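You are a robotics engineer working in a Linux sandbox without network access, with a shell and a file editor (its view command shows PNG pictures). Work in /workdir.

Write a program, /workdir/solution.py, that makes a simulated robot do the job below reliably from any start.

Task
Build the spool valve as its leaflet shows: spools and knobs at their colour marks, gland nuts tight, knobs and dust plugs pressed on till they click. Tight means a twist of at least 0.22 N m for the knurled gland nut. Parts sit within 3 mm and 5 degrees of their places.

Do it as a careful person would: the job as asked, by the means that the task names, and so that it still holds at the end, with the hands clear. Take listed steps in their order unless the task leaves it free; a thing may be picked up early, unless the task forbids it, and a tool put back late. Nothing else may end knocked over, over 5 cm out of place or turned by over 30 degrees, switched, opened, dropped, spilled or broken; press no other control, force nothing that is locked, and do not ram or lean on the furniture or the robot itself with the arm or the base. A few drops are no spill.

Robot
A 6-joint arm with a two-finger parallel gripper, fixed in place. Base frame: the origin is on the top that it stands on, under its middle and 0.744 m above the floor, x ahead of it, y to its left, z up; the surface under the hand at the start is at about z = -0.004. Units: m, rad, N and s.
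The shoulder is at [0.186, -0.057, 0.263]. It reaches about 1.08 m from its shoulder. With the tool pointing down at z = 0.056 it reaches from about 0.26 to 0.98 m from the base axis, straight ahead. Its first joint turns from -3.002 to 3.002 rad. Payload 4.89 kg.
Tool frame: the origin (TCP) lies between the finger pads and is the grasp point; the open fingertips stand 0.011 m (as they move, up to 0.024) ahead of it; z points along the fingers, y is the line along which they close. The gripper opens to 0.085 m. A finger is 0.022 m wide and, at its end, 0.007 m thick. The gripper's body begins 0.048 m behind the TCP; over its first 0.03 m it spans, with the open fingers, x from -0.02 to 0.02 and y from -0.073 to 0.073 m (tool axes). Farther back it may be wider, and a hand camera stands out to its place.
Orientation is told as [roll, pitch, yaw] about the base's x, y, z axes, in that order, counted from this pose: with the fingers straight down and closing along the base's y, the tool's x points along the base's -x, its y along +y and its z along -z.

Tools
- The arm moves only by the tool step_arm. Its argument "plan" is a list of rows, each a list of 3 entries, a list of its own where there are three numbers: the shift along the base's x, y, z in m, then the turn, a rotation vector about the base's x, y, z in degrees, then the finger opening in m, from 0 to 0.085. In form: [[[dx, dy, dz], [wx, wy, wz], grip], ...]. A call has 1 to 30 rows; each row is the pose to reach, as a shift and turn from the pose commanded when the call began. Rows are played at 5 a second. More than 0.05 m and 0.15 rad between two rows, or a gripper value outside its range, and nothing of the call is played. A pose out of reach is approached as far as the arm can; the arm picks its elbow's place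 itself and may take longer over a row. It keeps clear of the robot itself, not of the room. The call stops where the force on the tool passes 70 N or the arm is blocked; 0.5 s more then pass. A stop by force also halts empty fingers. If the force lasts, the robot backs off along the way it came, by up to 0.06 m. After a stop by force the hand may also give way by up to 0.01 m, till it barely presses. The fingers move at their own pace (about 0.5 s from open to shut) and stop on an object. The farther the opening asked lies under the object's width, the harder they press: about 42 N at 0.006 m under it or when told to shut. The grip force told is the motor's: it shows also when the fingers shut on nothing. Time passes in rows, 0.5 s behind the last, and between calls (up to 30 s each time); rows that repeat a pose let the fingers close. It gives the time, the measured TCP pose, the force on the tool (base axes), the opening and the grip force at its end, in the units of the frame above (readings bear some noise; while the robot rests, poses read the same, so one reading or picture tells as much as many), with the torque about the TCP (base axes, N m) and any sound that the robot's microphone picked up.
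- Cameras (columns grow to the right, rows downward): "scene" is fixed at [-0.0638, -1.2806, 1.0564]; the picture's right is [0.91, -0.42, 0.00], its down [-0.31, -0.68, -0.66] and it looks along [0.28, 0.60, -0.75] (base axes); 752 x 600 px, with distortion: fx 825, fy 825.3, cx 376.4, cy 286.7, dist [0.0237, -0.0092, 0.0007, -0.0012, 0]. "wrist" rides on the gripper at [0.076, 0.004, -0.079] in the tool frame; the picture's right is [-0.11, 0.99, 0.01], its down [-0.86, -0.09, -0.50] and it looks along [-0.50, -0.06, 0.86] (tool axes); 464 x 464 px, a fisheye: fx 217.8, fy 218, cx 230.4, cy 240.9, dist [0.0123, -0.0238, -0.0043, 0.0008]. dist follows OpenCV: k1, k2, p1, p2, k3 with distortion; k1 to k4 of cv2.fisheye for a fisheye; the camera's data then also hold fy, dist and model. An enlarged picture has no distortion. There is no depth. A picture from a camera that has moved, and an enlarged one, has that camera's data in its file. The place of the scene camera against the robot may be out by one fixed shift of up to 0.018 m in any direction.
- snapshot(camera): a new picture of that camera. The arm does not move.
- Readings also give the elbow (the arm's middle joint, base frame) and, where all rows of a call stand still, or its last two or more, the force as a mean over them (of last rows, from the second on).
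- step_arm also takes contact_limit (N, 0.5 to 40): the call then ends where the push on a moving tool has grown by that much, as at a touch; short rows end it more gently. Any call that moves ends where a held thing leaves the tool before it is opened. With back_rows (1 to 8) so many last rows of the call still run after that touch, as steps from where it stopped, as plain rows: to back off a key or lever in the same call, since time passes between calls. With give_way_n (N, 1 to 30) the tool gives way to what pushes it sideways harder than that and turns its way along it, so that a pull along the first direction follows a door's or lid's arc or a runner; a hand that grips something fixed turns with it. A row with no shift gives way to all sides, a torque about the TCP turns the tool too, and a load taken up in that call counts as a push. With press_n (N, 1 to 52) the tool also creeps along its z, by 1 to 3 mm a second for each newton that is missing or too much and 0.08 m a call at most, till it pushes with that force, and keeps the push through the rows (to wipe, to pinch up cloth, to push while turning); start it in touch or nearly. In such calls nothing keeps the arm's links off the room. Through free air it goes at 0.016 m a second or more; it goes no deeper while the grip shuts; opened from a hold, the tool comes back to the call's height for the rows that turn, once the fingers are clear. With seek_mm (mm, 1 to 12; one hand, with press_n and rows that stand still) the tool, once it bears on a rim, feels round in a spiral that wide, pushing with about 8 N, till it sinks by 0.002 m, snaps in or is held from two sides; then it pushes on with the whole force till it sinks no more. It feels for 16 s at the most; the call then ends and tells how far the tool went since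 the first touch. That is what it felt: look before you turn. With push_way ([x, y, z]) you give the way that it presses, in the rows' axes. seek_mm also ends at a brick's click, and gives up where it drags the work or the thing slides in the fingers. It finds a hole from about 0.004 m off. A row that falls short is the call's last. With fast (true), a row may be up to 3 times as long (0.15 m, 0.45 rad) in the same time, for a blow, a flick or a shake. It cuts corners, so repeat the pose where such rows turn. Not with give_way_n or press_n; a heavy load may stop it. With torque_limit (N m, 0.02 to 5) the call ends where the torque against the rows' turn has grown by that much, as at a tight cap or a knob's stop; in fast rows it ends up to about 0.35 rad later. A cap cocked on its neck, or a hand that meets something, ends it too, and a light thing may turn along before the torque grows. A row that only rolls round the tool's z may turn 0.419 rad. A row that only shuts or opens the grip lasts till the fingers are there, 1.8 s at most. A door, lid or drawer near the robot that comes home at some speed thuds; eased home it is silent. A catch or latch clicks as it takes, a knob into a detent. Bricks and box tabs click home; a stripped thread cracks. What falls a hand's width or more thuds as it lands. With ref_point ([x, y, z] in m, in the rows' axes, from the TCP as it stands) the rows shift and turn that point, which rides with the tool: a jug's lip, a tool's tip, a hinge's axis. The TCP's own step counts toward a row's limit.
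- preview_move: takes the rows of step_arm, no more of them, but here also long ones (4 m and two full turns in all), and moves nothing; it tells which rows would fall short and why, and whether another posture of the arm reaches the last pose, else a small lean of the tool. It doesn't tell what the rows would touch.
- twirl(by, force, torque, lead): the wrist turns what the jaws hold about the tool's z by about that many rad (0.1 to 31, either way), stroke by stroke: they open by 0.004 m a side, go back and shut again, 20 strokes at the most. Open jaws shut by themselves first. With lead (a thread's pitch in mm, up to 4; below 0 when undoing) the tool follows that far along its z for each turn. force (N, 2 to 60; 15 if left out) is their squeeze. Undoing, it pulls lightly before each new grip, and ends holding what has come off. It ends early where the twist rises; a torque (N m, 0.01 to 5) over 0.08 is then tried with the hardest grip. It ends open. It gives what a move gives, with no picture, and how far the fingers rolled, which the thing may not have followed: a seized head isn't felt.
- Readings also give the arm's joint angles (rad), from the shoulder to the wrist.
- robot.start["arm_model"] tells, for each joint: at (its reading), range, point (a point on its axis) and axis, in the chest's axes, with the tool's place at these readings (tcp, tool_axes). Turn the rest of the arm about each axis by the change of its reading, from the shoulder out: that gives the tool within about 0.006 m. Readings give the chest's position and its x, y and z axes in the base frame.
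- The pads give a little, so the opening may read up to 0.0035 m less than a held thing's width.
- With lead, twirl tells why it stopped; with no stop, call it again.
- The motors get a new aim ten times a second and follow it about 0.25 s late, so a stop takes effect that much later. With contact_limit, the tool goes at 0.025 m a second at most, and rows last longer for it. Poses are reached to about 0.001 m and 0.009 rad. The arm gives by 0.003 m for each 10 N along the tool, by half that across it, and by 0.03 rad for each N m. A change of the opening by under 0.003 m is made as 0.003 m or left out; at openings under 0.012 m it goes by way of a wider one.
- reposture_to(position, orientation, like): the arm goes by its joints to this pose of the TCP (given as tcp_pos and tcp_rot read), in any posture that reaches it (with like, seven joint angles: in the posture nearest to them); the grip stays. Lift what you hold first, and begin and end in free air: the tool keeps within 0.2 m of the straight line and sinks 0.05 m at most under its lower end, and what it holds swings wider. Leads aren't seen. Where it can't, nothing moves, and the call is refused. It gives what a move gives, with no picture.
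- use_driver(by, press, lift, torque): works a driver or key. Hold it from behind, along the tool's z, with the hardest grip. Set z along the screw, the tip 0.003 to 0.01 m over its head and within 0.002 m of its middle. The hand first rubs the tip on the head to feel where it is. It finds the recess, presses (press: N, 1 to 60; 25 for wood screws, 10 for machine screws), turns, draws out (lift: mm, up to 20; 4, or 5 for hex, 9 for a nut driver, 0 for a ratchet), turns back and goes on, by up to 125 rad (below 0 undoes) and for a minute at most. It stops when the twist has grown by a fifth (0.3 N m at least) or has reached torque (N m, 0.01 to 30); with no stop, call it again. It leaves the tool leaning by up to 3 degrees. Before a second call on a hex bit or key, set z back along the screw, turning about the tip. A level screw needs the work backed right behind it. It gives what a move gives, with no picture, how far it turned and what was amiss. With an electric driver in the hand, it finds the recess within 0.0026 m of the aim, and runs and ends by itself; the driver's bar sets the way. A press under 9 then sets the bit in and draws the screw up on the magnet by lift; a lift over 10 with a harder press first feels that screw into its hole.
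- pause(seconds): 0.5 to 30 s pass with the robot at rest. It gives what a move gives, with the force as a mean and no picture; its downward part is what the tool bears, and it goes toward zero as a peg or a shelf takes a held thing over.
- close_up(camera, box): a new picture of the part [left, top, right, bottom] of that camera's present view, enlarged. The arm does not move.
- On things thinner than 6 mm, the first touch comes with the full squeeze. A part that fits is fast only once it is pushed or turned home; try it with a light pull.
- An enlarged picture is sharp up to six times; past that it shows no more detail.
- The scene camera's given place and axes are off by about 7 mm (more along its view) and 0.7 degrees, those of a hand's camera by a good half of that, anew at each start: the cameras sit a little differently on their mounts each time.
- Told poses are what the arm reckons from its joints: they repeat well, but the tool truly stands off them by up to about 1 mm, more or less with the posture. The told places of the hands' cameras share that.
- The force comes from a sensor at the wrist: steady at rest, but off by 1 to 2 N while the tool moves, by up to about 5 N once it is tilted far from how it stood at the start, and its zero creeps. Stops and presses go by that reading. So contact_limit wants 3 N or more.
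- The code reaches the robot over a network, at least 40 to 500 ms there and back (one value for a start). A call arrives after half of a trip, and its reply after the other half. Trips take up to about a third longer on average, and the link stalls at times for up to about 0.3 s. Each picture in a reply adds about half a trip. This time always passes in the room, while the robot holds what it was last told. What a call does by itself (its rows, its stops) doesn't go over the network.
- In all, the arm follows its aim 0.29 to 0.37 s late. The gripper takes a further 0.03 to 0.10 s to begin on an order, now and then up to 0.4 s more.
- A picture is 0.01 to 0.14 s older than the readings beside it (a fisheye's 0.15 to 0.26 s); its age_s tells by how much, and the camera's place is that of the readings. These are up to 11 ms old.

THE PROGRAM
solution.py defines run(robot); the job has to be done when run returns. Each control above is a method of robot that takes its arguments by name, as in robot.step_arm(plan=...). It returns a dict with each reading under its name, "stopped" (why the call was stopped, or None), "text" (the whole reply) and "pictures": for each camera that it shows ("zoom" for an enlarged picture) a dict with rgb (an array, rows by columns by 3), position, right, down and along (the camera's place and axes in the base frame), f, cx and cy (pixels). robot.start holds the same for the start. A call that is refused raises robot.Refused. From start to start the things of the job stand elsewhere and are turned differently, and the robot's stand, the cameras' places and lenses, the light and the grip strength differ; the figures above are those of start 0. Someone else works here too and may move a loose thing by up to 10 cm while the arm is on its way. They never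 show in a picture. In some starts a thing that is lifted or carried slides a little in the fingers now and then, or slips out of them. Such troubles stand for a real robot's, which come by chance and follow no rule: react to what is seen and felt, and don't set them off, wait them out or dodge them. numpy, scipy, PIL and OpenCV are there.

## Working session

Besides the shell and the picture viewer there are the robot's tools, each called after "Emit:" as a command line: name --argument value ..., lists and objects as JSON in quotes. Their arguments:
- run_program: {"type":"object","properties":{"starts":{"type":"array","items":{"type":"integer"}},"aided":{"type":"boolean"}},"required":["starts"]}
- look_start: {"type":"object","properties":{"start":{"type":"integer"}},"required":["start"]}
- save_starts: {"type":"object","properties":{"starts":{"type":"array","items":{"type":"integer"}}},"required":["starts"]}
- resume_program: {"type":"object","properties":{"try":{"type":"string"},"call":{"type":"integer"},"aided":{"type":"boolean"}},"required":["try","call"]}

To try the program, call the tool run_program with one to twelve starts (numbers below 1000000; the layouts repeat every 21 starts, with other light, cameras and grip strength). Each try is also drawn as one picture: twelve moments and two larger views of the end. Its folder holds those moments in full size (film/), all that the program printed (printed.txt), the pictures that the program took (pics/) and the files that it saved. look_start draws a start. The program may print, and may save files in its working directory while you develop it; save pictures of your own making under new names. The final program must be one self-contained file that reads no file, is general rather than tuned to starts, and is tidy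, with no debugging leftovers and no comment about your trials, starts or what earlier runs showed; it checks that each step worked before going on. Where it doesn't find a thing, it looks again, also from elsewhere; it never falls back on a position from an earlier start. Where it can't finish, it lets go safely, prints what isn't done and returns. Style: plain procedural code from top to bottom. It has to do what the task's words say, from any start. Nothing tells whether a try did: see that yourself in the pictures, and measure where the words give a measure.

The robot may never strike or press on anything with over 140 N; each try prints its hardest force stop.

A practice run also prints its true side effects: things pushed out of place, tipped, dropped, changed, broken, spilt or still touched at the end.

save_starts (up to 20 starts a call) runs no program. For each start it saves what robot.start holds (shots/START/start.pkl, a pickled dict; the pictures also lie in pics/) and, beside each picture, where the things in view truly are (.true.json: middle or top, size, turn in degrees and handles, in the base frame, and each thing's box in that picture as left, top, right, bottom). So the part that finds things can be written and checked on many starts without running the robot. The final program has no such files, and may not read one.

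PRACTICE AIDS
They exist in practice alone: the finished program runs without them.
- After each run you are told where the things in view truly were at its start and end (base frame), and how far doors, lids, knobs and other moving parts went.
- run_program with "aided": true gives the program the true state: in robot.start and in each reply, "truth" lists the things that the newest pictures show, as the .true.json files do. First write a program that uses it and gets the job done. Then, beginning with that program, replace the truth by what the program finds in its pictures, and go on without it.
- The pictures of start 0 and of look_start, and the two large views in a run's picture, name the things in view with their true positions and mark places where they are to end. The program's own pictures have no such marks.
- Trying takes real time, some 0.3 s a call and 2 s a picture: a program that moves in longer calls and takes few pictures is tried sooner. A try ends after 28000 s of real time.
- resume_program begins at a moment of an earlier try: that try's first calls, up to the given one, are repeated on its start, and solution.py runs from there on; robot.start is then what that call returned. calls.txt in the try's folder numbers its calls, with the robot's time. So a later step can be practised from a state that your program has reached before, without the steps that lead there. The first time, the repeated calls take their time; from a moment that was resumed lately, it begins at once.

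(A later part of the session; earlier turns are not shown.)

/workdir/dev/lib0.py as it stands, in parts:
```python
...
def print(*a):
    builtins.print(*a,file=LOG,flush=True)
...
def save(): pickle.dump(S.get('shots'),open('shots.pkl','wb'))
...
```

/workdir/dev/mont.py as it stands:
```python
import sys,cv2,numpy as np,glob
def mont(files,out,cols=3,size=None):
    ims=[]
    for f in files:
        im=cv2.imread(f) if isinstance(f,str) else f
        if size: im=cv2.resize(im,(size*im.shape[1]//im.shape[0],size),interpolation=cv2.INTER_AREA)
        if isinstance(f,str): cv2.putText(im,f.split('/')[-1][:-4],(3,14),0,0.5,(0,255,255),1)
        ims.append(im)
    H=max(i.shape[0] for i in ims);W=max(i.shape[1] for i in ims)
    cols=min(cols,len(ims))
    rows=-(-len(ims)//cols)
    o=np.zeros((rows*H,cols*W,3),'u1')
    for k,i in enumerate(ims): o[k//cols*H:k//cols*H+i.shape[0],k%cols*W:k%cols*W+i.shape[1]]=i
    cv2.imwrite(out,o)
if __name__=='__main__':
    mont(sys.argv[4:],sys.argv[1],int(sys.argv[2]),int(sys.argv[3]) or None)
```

View /workdir/v/a.png

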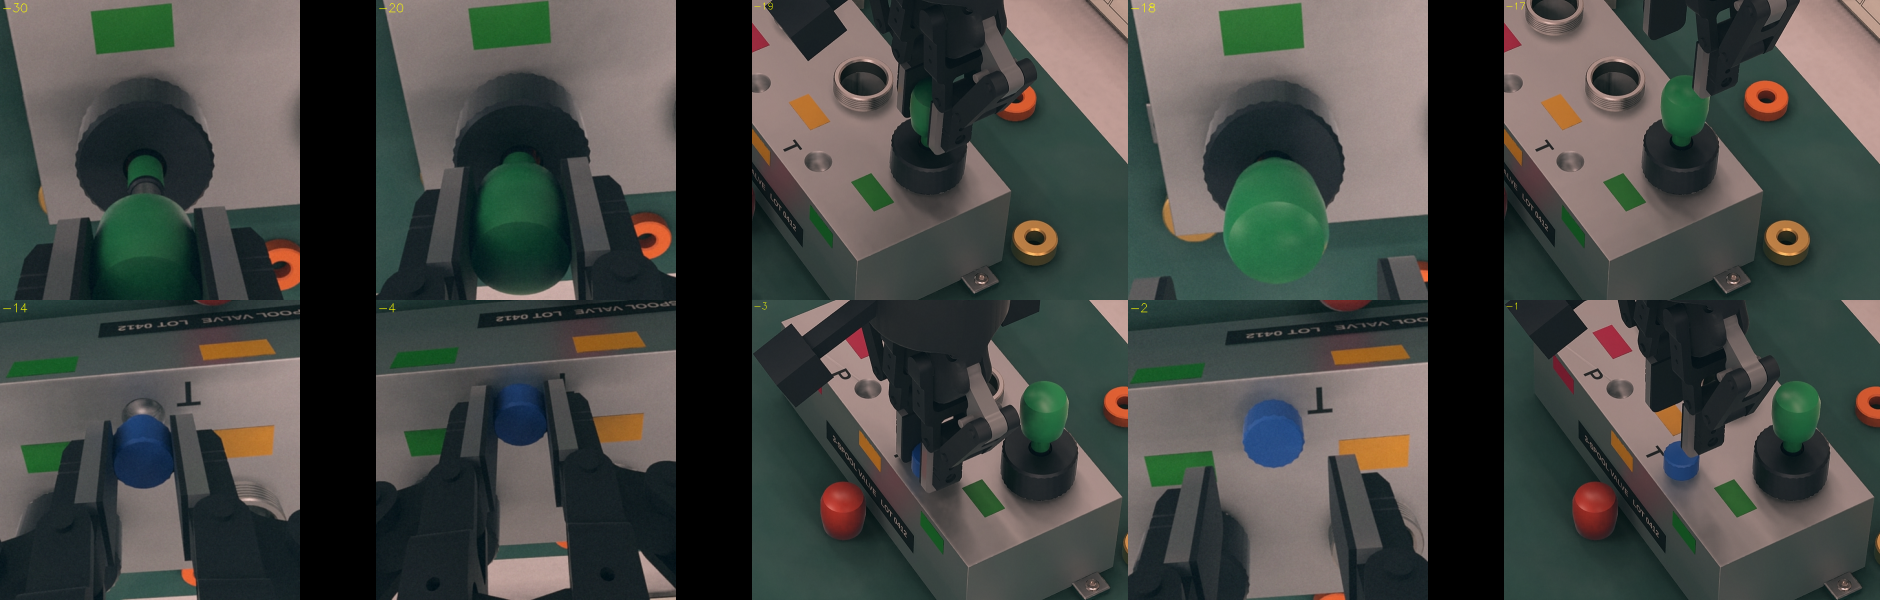

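```bash
cd /workdir; mkdir -p src; cat > src/10_head.py <<'E'
"""Builds the three-spool valve in the leaflet's order.

Sleeves, spools, guide bushes, seal rings, gland nuts, knobs, dust plugs.
Lengths are in metres unless a table says millimetres. A pose is a pair of
a position and a matrix whose columns are the axes, both in the base frame.
"""
import functools
import itertools

import cv2
import numpy as np
from scipy.ndimage import distance_transform_edt, gaussian_filter1d, maximum_filter
from scipy.optimize import least_squares
from scipy.spatial import cKDTree
from scipy.spatial.transform import Rotation

UP = np.array([0.0, 0.0, 1.0])

# Half sections of the parts: (radius, height above the foot) in millimetres.
SECTIONS = {
    "sleeve": [(8, 0.8), (8.8, 0), (11.2, 0), (12, 0.8), (12, 48.7), (11.2, 49.5), (8.8, 49.5), (8, 48.7)],
    "spool": [(0, 0), (7, 0), (7.6, 0.6), (7.6, 45), (7, 45.6), (4.6, 45.6), (4.6, 87.5), (3.75, 88.3),
              (3.75, 97.7), (2.9, 98.5), (0, 98.5)],
    "bush": [(5, 0.8), (5.8, 0), (11.2, 0), (12, 0.8), (12, 9.7), (11.2, 10.5), (5.8, 10.5), (5, 9.7)],
    "seal": [(5, 0.8), (5.8, 0), (11.2, 0), (12, 0.8), (12, 7.8), (11.2, 8.6), (5.8, 8.6), (5, 7.8)],
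    "nut": [(5.2, 16.5), (16, 16.5), (16, 0), (18.6, 0), (19.4, 0.8), (19.4, 19.2), (18.6, 20), (6, 20),
            (5.2, 19.2)],
    "knob": [(0, 10), (4, 10), (4, 0), (9.5, 0), (11, 2), (12.4, 15), (10.5, 25), (6, 26.4), (0, 27)],
    "plug": [(0, 0), (6, 0), (6.8, 0.8), (6.8, 8), (9.4, 8), (9.4, 19.2), (8.6, 20), (0, 20)],
    "neck": [(12.5, 0), (30, 0), (30, 51), (15.7, 51), (15.7, 60.5), (12.5, 60.5)],
}
E
cat > src/20_geom.py <<'E'


# ---------------------------------------------------------------- geometry

def unit(vectors):
    vectors = np.asarray(vectors, float)
    return vectors / np.maximum(np.linalg.norm(vectors, axis=-1, keepdims=True), 1e-12)


def turn(vector):
    return Rotation.from_rotvec(vector).as_matrix()


def turn_between(old, new):
    return Rotation.from_matrix(new @ old.T).as_rotvec()


def level(angle):
    return np.array([np.cos(angle), np.sin(angle), 0.0])


def bearing(vector):
    return float(np.arctan2(vector[1], vector[0]))


def wrapped(angle):
    return (angle + np.pi) % (2 * np.pi) - np.pi


def apart(a, b):
    """Distance between two points as seen from above."""
    return float(np.hypot(a[0] - b[0], a[1] - b[1]))


def at_height(point, z):
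    return np.array([point[0], point[1], z])


def axes_round(axis):
    """Right-handed axes whose third one is the given one."""
    first = unit(np.cross(UP if abs(axis[2]) < 0.9 else [0.0, 1.0, 0.0], axis))
    return np.stack([first, np.cross(axis, first), axis], 1)


def new_part(kind, scale, middle, axis=UP, colour=None):
    radius, length = np.max(SECTIONS[kind], 0) * scale / 1000
    return {"kind": kind, "colour": colour, "scale": scale, "radius": radius, "length": length,
            "middle": np.array(middle, float), "axis": np.array(axis, float)}


def foot_of(part):
    return part["middle"] - part["axis"] * part["length"] / 2


def section_of(part):
    """The half section in metres, with heights counted from the middle."""
    return np.array(SECTIONS[part["kind"]]) * part["scale"] / 1000 - [0, part["length"] / 2]


def depth_under(part):
    """How far the lowest point lies under the middle."""
    rise = part["axis"][2]
    return float(np.max(section_of(part) @ [np.sqrt(max(0.0, 1 - rise ** 2)), -rise]))


@functools.lru_cache(None)
def section_mask(kind):
    mask = np.zeros((1100, 400), np.uint8)
    cv2.fillPoly(mask, [np.round(np.array(SECTIONS[kind]) * 10 + [0, 20]).astype(np.int32)], 1)
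    return cv2.erode(mask, np.ones((3, 3), np.uint8)) > 0


def inside(thing, points):
    """Which points lie in a part, or in a box given by middle, axes and half sizes."""
    offset = points - thing["middle"]
    if "half" in thing:
        return (np.abs(offset @ thing["axes"]) < thing["half"]).all(-1)
    along = offset @ thing["axis"]
    out = np.sqrt(np.maximum((offset ** 2).sum(-1) - along ** 2, 0))
    rows = np.clip((along + thing["length"] / 2) * 1e4 / thing["scale"] + 20.5, 0, 1099).astype(int)
    columns = np.clip(out * 1e4 / thing["scale"] + 0.5, 0, 399).astype(int)
    return section_mask(thing["kind"])[rows, columns]


def in_sight(points, eye, things):
    rays = points[:, None] + np.geomspace(0.0006, 0.12, 40)[:, None] * unit(eye - points)[:, None]
    seen = np.ones(len(points), bool)
    for thing in things:
        seen &= ~inside(thing, rays).any(1)
    return seen


def outline(part, eye, spacing, screens=()):
    """Points, directions and weights of the edges of a part that are seen from eye."""
    section, axes = section_of(part), axes_round(part["axis"])
    local = (eye - part["middle"]) @ axes
    sides = np.roll(section, -1, 0) - section
    normals = unit(sides[:, ::-1] * [1, -1])
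    pieces = []
    for k, (r, z) in enumerate(section):
        before, after = normals[k - 1], normals[k]
        angles = np.linspace(0, 2 * np.pi, int(2 * np.pi * r / spacing), endpoint=False)
        c, s = np.cos(angles), np.sin(angles)
        to_eye = np.stack([local[0] * c + local[1] * s - r, 0 * c + local[2] - z], 1)
        first, second = to_eye @ before > 0, to_eye @ after > 0
        convex = before[0] * after[1] > before[1] * after[0]
        weight = 1.0 * (convex & (first != second)) + 0.3 * (first & second & (before @ after < 0.85))
        pieces.append(np.stack([r * c, r * s, 0 * c + z, -s, c, 0 * c, weight], 1))
        lever = after[0] * np.hypot(local[0], local[1])
        grazing = after[0] * r - after[1] * (local[2] - z)
        count = int(np.hypot(*sides[k]) / spacing + 0.5)
        if lever > abs(grazing) and count:
            line = section[k] + np.outer((np.arange(count) + 0.5) / count, sides[k])
            for sign in (-1, 1):
                spread = np.stack([level(bearing(local) + sign * np.arccos(grazing / lever)), UP])
                pieces.append(np.c_[line @ spread, np.tile(unit(sides[k]) @ spread, (count, 1)), np.ones(count)])
    edges = np.concatenate(pieces)
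    edges = edges[edges[:, 6] > 0]
    points = part["middle"] + edges[:, :3] @ axes.T
    seen = in_sight(points, eye, [part, *screens])
    return points[seen], edges[seen, 3:6] @ axes.T, edges[seen, 6]


# ---------------------------------------------------------------- pictures

def as_view(picture, error=np.zeros(6)):
    """A picture as a pinhole view, with the camera's mounting error taken out."""
    left, _, right = np.linalg.svd(np.stack([picture["right"], picture["down"], picture["along"]], 1))
    axes = left @ right
    return {"rgb": picture["rgb"], "f": picture["f"], "centre": np.array([picture["cx"], picture["cy"]]),
            "eye": picture["position"] + axes @ error[:3], "axes": axes @ turn(error[3:])}


def project(view, points):
    local = (points - view["eye"]) @ view["axes"]
    return view["centre"] + view["f"] * local[..., :2] / np.maximum(local[..., 2:], 1e-3)


def rays_of(view, pixels):
    flat = (np.asarray(pixels, float) - view["centre"]) / view["f"]
    return flat @ view["axes"][:, :2].T + view["axes"][:, 2]


def on_plane(view, pixels, z):
    rays = rays_of(view, pixels)
    return view["eye"] + rays * (z - view["eye"][2]) / np.minimum(rays[..., 2:], -1e-3)


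def fisheye_pixels(lens, rays):
    """Where rays, given in the camera's axes, fall in the wrist picture."""
    out = np.maximum(np.hypot(rays[..., 0], rays[..., 1]), 1e-9)
    angle = np.arctan2(out, rays[..., 2])
    bent = angle * np.polyval([*lens["dist"][::-1], 1], angle ** 2) / out
    return rays[..., :2] * bent[..., None] * [lens["f"], lens["fy"]] + [lens["cx"], lens["cy"]]


def sample(image, pixels):
    grid = np.asarray(pixels, np.float32).reshape(len(pixels), -1, 2)
    values = cv2.remap(image, grid, None, cv2.INTER_LINEAR, borderMode=cv2.BORDER_REPLICATE)
    return values.reshape(np.shape(pixels)[:-1] + image.shape[2:])


def prepare(view):
    """Adds the shades, the usable area and the field of edge directions to a view."""
    rgb = view["rgb"].astype(np.float32)
    view["shades"] = cv2.GaussianBlur(np.log(rgb + 25), (0, 0), 0.8)
    usable = view.get("usable", np.ones(rgb.shape[:2], np.uint8))
    view["usable"] = cv2.erode(usable, np.ones((7, 7), np.uint8), borderType=cv2.BORDER_CONSTANT, borderValue=0)
    gx, gy = (cv2.Sobel(view["shades"], -1, *order, scale=0.125) for order in ((1, 0), (0, 1)))
    field = np.dstack([(gx * gx - gy * gy).sum(2), 2 * (gx * gy).sum(2)])
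    power = np.linalg.norm(field, axis=2)
    view["grain"] = max(float(np.sqrt(np.median(power[view["usable"] > 0]))), 0.004)
    view["edges"] = field * (view["usable"] / (power + (4 * view["grain"]) ** 2))[..., None]
    return view


def drawn(view, part, spacing, screens):
    """A part's outline in a view: points, pixels, normals in the picture, weights."""
    points, directions, weights = outline(part, view["eye"], spacing, [*screens, *view.get("screens", ())])
    pixels = project(view, points)
    along = unit(project(view, points + 1e-4 * directions) - pixels)
    return points, pixels, along[:, ::-1] * [1, -1], weights


def match(view, part, shifts, screens=(), spacing=0.003):
    """For each shift of a part: the outline length that lies on edges, and the length in view."""
    points, _, normals, weights = drawn(view, part, spacing, screens)
    if not len(points):
        return np.zeros(len(shifts)), np.zeros(len(shifts))
    local = np.float32((points - view["eye"]) @ view["axes"])[None] + np.float32(shifts @ view["axes"])[:, None]
    pixels = np.float32(view["centre"]) + np.float32(view["f"]) * local[..., :2] / np.maximum(local[..., 2:], 1e-3)
    doubled = np.stack([normals[:, 0] ** 2 - normals[:, 1] ** 2, 2 * normals[:, 0] * normals[:, 1]], 1)
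    found = sample(view["edges"], pixels).reshape(len(shifts), -1) @ np.float32(doubled * weights[:, None]).ravel()
    return found * spacing, sample(view["usable"], pixels) @ weights * spacing


def nearest_edges(view, pixels, normals, reach):
    """How far along each normal the likeliest edge lies, in pixels, and how clear it is (0 to 1)."""
    steps = np.arange(-2 * reach - 1.5, 2 * reach + 1.6, 0.25)
    lines = sample(view["shades"], pixels[:, None] + steps[:, None] * normals[:, None])
    slope = 4 * np.linalg.norm(gaussian_filter1d(lines, 2, axis=1, order=1), axis=2)
    peaks = slope * (slope == maximum_filter(slope, (1, 5)))
    clear = peaks ** 2 / (peaks ** 2 + (4 * view["grain"]) ** 2)
    best = (clear * peaks ** 0.3 * np.exp(-0.5 * (steps / reach) ** 2)).argmax(1)
    return steps[best], clear[np.arange(len(best)), best] * sample(view["usable"], pixels)


def refine(views, part, slides, turns=(), screens=()):
    """Slides and turns a part till its outline lies on the edges; "fit" tells how much of it does."""
    motions = np.array([[*way, 0, 0, 0] for way in slides] + [[0, 0, 0, *(30 * way)] for way in turns], float)
    part = dict(part, fit=0.0)
    for tolerance in (0.001, 0.0007, 0.0004, 0.0003, 0.0002, 0.0002):
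        rows, misses, trust, hits, total = [], [], [], 0.0, 0.0
        for view in views:
            points, pixels, normals, weights = drawn(view, part, 0.0008, screens)
            if not len(points):
                continue
            size = view["f"] / ((part["middle"] - view["eye"]) @ view["axes"][:, 2])
            reach = float(np.clip(tolerance * size, 1.0, 8.0))
            miss, clear = nearest_edges(view, pixels, normals, reach)
            moves = motions[:, None, :3] + np.cross(motions[:, None, 3:], points - part["middle"])
            rows.append(((project(view, points + 1e-5 * moves) - pixels) * normals).sum(2).T / 1e-5)
            misses.append(miss)
            trust.append(weights * clear / (1 + (miss / reach) ** 2) ** 2)
            hits += weights @ ((clear > 0.3) & (np.abs(miss) <= 1.3 * reach))
            total += weights @ sample(view["usable"], pixels)
        if total < 15:
            return dict(part, fit=0.0)
        rows, misses, trust = np.concatenate(rows), np.concatenate(misses), np.concatenate(trust)
        normal = rows.T * trust @ rows + 1e6 * np.eye(len(motions))
        step = np.linalg.solve(normal, rows.T * trust @ misses) @ motions
        part.update(middle=part["middle"] + step[:3], axis=turn(step[3:]) @ part["axis"], fit=hits / total)
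    return part
E
cat > dev/common.py <<'E'
import glob,sys,pickle,json,time
sys.path.insert(0,'/workdir/dev')
for f in sorted(glob.glob('/workdir/src/*.py')): exec(compile(open(f).read(),f,'exec'))
from mont import mont
np.set_printoptions(precision=4,suppress=True,linewidth=170)
def overlay(view,parts,screens=(),k=1,spacing=0.001,crop=None):
    im=cv2.resize(view['rgb'][...,::-1],None,fx=k,fy=k,interpolation=cv2.INTER_CUBIC).copy()
    for p in parts:
        _,px,_,w=drawn(view,p,spacing,screens)
        for q,ww in zip(px,w):
            x,y=np.round((q+0.5)*k-0.5).astype(int)
            if 0<=x<im.shape[1] and 0<=y<im.shape[0]: im[y,x]=(255,0,255) if ww>0.5 else (255,255,0)
    if crop:
        c=((project(view,parts[0]['middle'])+0.5)*k).astype(int)
        im=cv2.getRectSubPix(im,(crop+1,crop+1),(float(c[0]),float(c[1])))
    return im
E
cat > dev/prof.py <<'E'
from common import *
import common
x=np.load('/workdir/dev/h0.npy');h=x[:6].copy()
sh=pickle.load(open('/workdir/runs/005_start0/shots.pkl','rb'))
A=as_view(sh[0])['axes']; h[:3]+=A.T@[0,0,0.0034]; np.save('/workdir/dev/h0z.npy',h)
s=1.01228
ims=[]
for j,(name,P) in enumerate((('nut',[0.344,-0.698,0.006]),('knob',[0.256,-0.698,0.01]),('plug',[0.255,-0.735,0.006]),('seal',[0.387,-0.659,0.0]),('bush',[0.365,-0.27,0.001]),('sleeve',[0.217,-0.329,0.021]),('spool',[0.458,-0.284,0.052]))):
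    vs=[prepare(as_view(c,h)) for c in sh[5*j:5*j+5]]
    p=new_part(name,s,P)
    g=np.arange(-10,11)*0.0007; shifts=np.array([[a,b,0] for a in g for b in g])
    sc=np.array([match(v,p,shifts) for v in vs]).sum(0); sc=sc[0]/sc[1]
    p['middle']+=shifts[sc.argmax()]
    t=time.time();p=refine(vs,p,np.eye(3))
    print(name,sc.max(),p['middle'],foot_of(p)[2],p['fit'],time.time()-t)
    ims.append(overlay(vs[4],[p],k=1.5 if name!='spool' else 1.3,crop=470))
ims.append(overlay(vs[3],[p],k=1.5,crop=470))
mont(ims,'/workdir/v/a.png',4)
E
cd dev; python3 prof.py
```

```text
nut 0.5055558505087995 [ 0.3446 -0.6981  0.006 ] -0.004151054259299506 0.6064404045417879 0.10814356803894043
knob 0.6223150994628668 [ 0.2564 -0.6978  0.0093] -0.004316000605618859 0.42738743196437406 0.05391955375671387
plug 0.543697292141139 [ 0.2614 -0.7359  0.005 ] -0.005125907707643623 0.7738188462542411 0.05851578712463379
seal 0.5780076041804477 [ 0.3875 -0.6597  0.0001] -0.004203491008716794 0.45444759761229064 0.07967329025268555
bush 0.7155660759983616 [ 0.3651 -0.2694  0.0011] -0.0042233400056689305 0.5751431066265642 0.07538175582885742
sleeve 0.48883497250099656 [ 0.217  -0.329   0.0208] -0.0042273359851086045 0.41003757722438056 0.10200214385986328
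spool 0.3991981278756377 [ 0.4584 -0.2839  0.0513] 0.0014205452970064217 0.5978303636670226 0.09237146377563477
```

View /workdir/v/a.png

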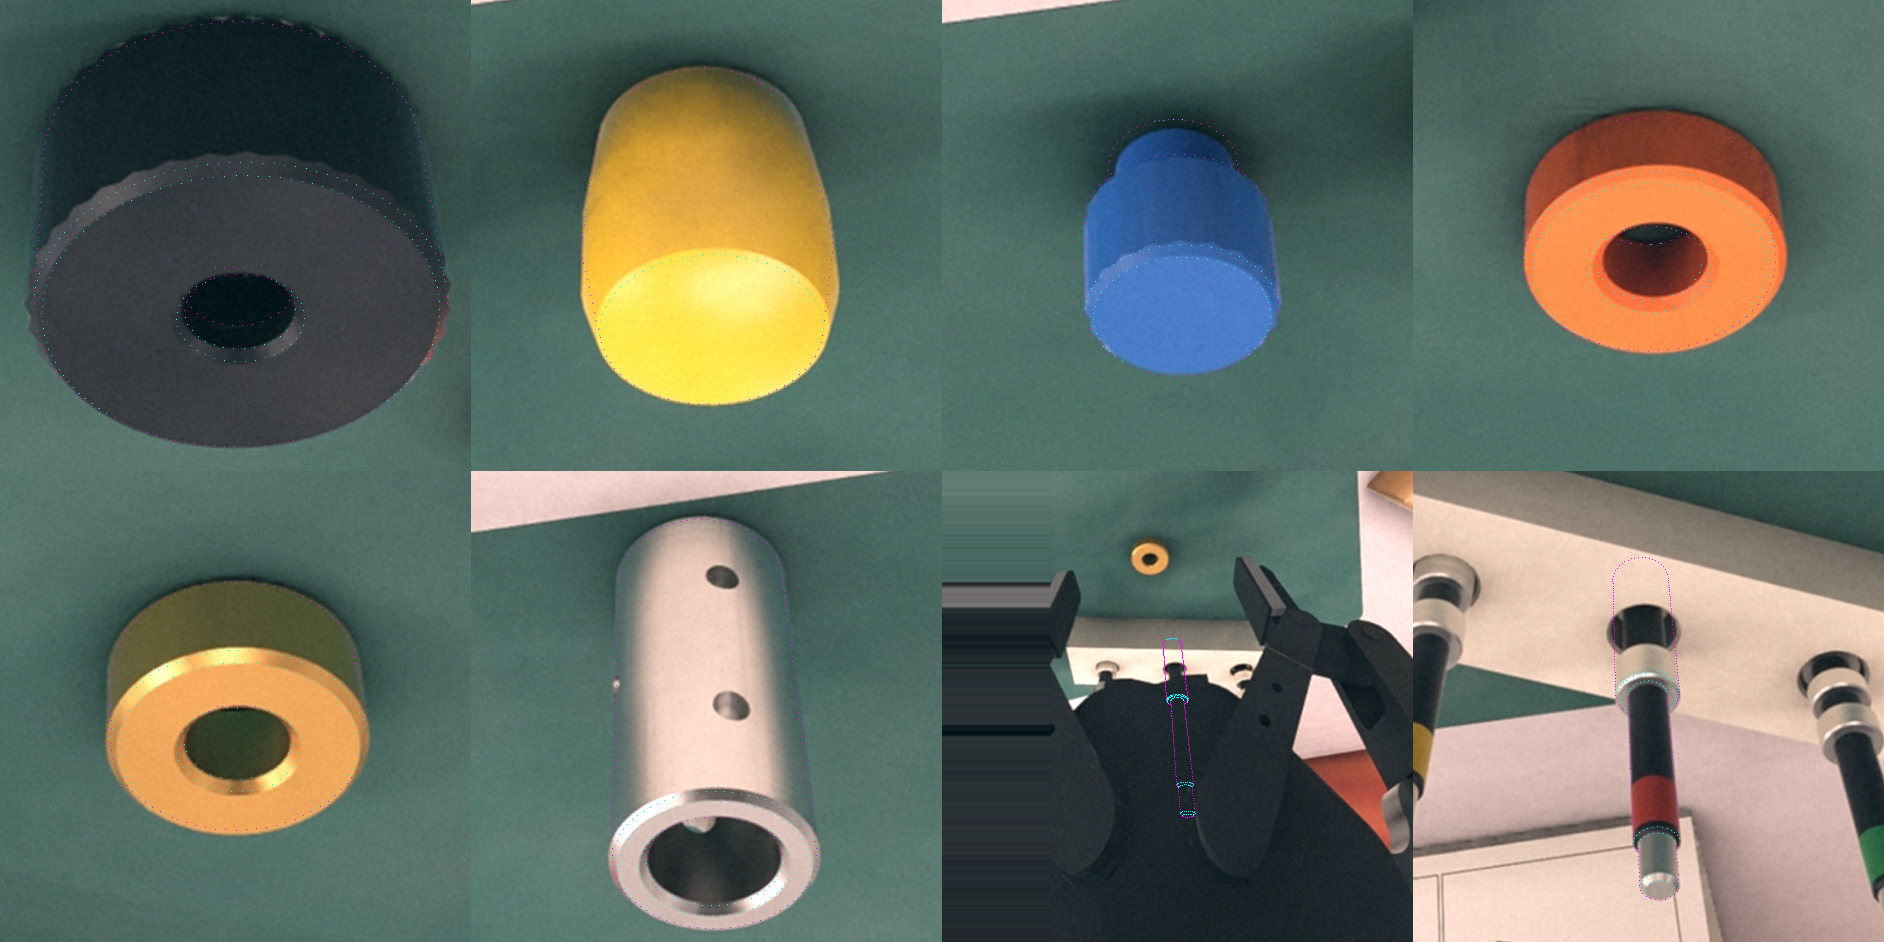

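```bash
cd /workdir; python3 - <<'E'
s=open('src/20_geom.py').read()
s=s.replace('''    view["shades"] = cv2.GaussianBlur(np.log(rgb + 25), (0, 0), 0.8)''','''    view["shades"] = cv2.GaussianBlur(rgb, (0, 0), 0.8)
    dimmed = np.log(view["shades"] + 25)''').replace('cv2.Sobel(view["shades"],','cv2.Sobel(dimmed,')
s=s.replace('''    peaks = slope * (slope == maximum_filter(slope, (1, 5)))''','''    peaks = slope * (slope == maximum_filter(slope, (1, 5))) / (lines.mean(2) + 25)''')
open('src/20_geom.py','w').write(s)
E
cat > dev/prof2.py <<'E'
from common import *
from scipy.optimize import minimize
h=np.load('/workdir/dev/h0z.npy')
sh=pickle.load(open('/workdir/runs/005_start0/shots.pkl','rb'))
s=1.01228
ring=lambda R,H,r,c,d:[(r,d),(r+d,0),(R-c,0),(R,c),(R,H-c),(R-c,H),(r+d,H),(r,H-d)]
F={'nut':(lambda R,H,r,c,d,b:[(r,16.5),(16,16.5),(16,0),(R-b,0),(R,b),(R,H-c),(R-c,H),(r+d,H),(r,H-d)],[19.5,20,5.1,1.,0.9,0.8]),
'knob':(lambda a,b,zb,R,zR,t,zt:[(0,10),(4,10),(4,0),(a,0),(b,zb),(R,zR),(t,zt),(t/2,27-(27-zt)/4),(0,27)],[9.5,11,2,12.6,16,10.5,25]),
'plug':(lambda a,b,zs,R,H,c:[(0,0),(a,0),(b,1),(b,zs),(R-c,zs),(R,zs+c),(R,H-c),(R-c,H),(0,H)],[5.5,6.5,7,9.4,19,0.8]),
'seal':(ring,[12,8.6,4.9,0.8,1]),'bush':(ring,[12,10.5,4.9,0.9,1]),'sleeve':(ring,[12,49.5,8,0.9,1])}
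ims=[]
for j,(name,P) in enumerate((('nut',[0.3446,-0.6981,0.006]),('knob',[0.2564,-0.6978,0.0093]),('plug',[0.2614,-0.7359,0.0055]),('seal',[0.3875,-0.6597,0.0]),('bush',[0.3651,-0.2694,0.0011]),('sleeve',[0.217,-0.329,0.0208]))):
    vs=[prepare(as_view(c,h)) for c in sh[5*j:5*j+5]]
    f,x=F[name]; x=np.array(x,float)
    def mk(x,foot):
        SECTIONS[name]=f(*x); section_mask.cache_clear()
        p=new_part(name,s,foot); p['middle']=foot+UP*p['length']/2; return p
    SECTIONS[name]=f(*x); section_mask.cache_clear()
    foot=np.r_[P[:2],-0.0042]
    def cost(x,sig):
        a=b=0
        for v,ft in zip(vs,feet):
            _,px,n,w=drawn(v,mk(x,ft),0.0005,())
            m,c=nearest_edges(v,px,n,1.5*sig)
            a+=w@(c*np.exp(-0.5*(m/sig)**2)); b+=w.sum()
        return -a/b
    for sig,st in ((2,0.4),(1.5,0.3),(1.5,0.2),(1,0.15),(1,0.1),(0.8,0.1),(0.8,0.05)):
        feet=[foot_of(refine([v],mk(x,foot),np.eye(3)[:2])) for v in vs]
        for k in range(len(x)):
            e=np.eye(len(x))[k]*st
            x=min((x+e*d for d in (-2,-1,0,1,2)),key=lambda y:cost(y,sig))
    p=refine(vs,mk(x,foot),np.eye(3))
    print(name,x.round(2),cost(x,1),foot_of(p),p['fit'],((np.array(feet)-foot_of(p))[:,:2]*1000).round(2).tolist())
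s6=pickle.load(open('/workdir/runs/006_start0/shots.pkl','rb'))
def side(v,P,z0,z1):
    e=unit(np.cross(UP,P-v['eye'])); a,b=np.meshgrid(np.arange(-15,15,0.125),np.arange(z1,z0,-0.125))
    im=sample(v['rgb'],project(v,P+(a[...,None]*e+b[...,None]*UP)*s/1000))[...,::-1].copy()
    for z in range(0,101,5):
        cv2.line(im,(0,int((z1-z)*8)),(20,int((z1-z)*8)),(0,255,255)); cv2.putText(im,str(z),(22,int((z1-z)*8)+4),0,0.4,(0,255,255))
    return im
P=np.array([0.4584,-0.2839,0.0016])
ims=[side(as_view(sh[k],h),Q,-5,105) for k in (33,) for Q in (P,np.array([0.479,-0.235,0.0016]),np.array([0.438,-0.333,0.0016]))]
ims.append(side(as_view(s6[9],h),s6[9]['tcp']+[0,0,0.0016-0.0973],-5,105))
mont(ims,'/workdir/v/a.png',4)
E
cd dev; python3 prof2.py
```

```text
nut [19.85 20.    5.3   1.2   0.95  0.  ] -0.6301082101295438 [ 0.3446 -0.6983 -0.0041] 0.7916380035160131 [[-0.05, 0.05], [0.03, 0.1], [-0.13, -0.13], [0.24, 0.15], [0.13, -0.11]]
knob [ 9.4  11.    1.75 12.55 13.9  11.   24.9 ] -0.7956660372992522 [ 0.2568 -0.6977 -0.0049] 0.8349895718316772 [[-0.4, 0.03], [0.0, 0.35], [0.52, 0.12], [-0.6, 0.04], [-0.89, -0.03]]
plug [ 5.5   6.35  7.2   9.55 18.4   0.  ] -0.8777025139932157 [ 0.2615 -0.736  -0.0044] 0.9951853635050554 [[-0.05, 0.03], [-0.02, 0.65], [0.5, -0.11], [-0.16, -0.15], [-0.21, 0.17]]
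seal [12.5   8.6   4.95  0.8   1.  ] -0.8500625178410172 [ 0.3872 -0.6593 -0.0042] 0.9195413191811979 [[0.07, 0.03], [-0.02, -0.13], [0.02, -0.03], [-0.02, -0.0], [0.0, 0.07]]
bush [12.4  10.65  5.    0.95  1.  ] -0.7734224930508533 [ 0.3655 -0.2694 -0.0046] 0.8504699515807461 [[-0.19, 0.07], [0.15, 0.07], [-0.2, 0.16], [-0.65, -0.01], [-0.29, -0.02]]
sleeve [12.4  49.55  7.9   0.9   0.95] -0.6767780714954188 [ 0.2171 -0.3291 -0.0044] 0.7654758141005374 [[-0.26, 0.12], [-0.0, -0.05], [0.17, -0.01], [0.06, -0.24], [-0.23, 0.04]]
```

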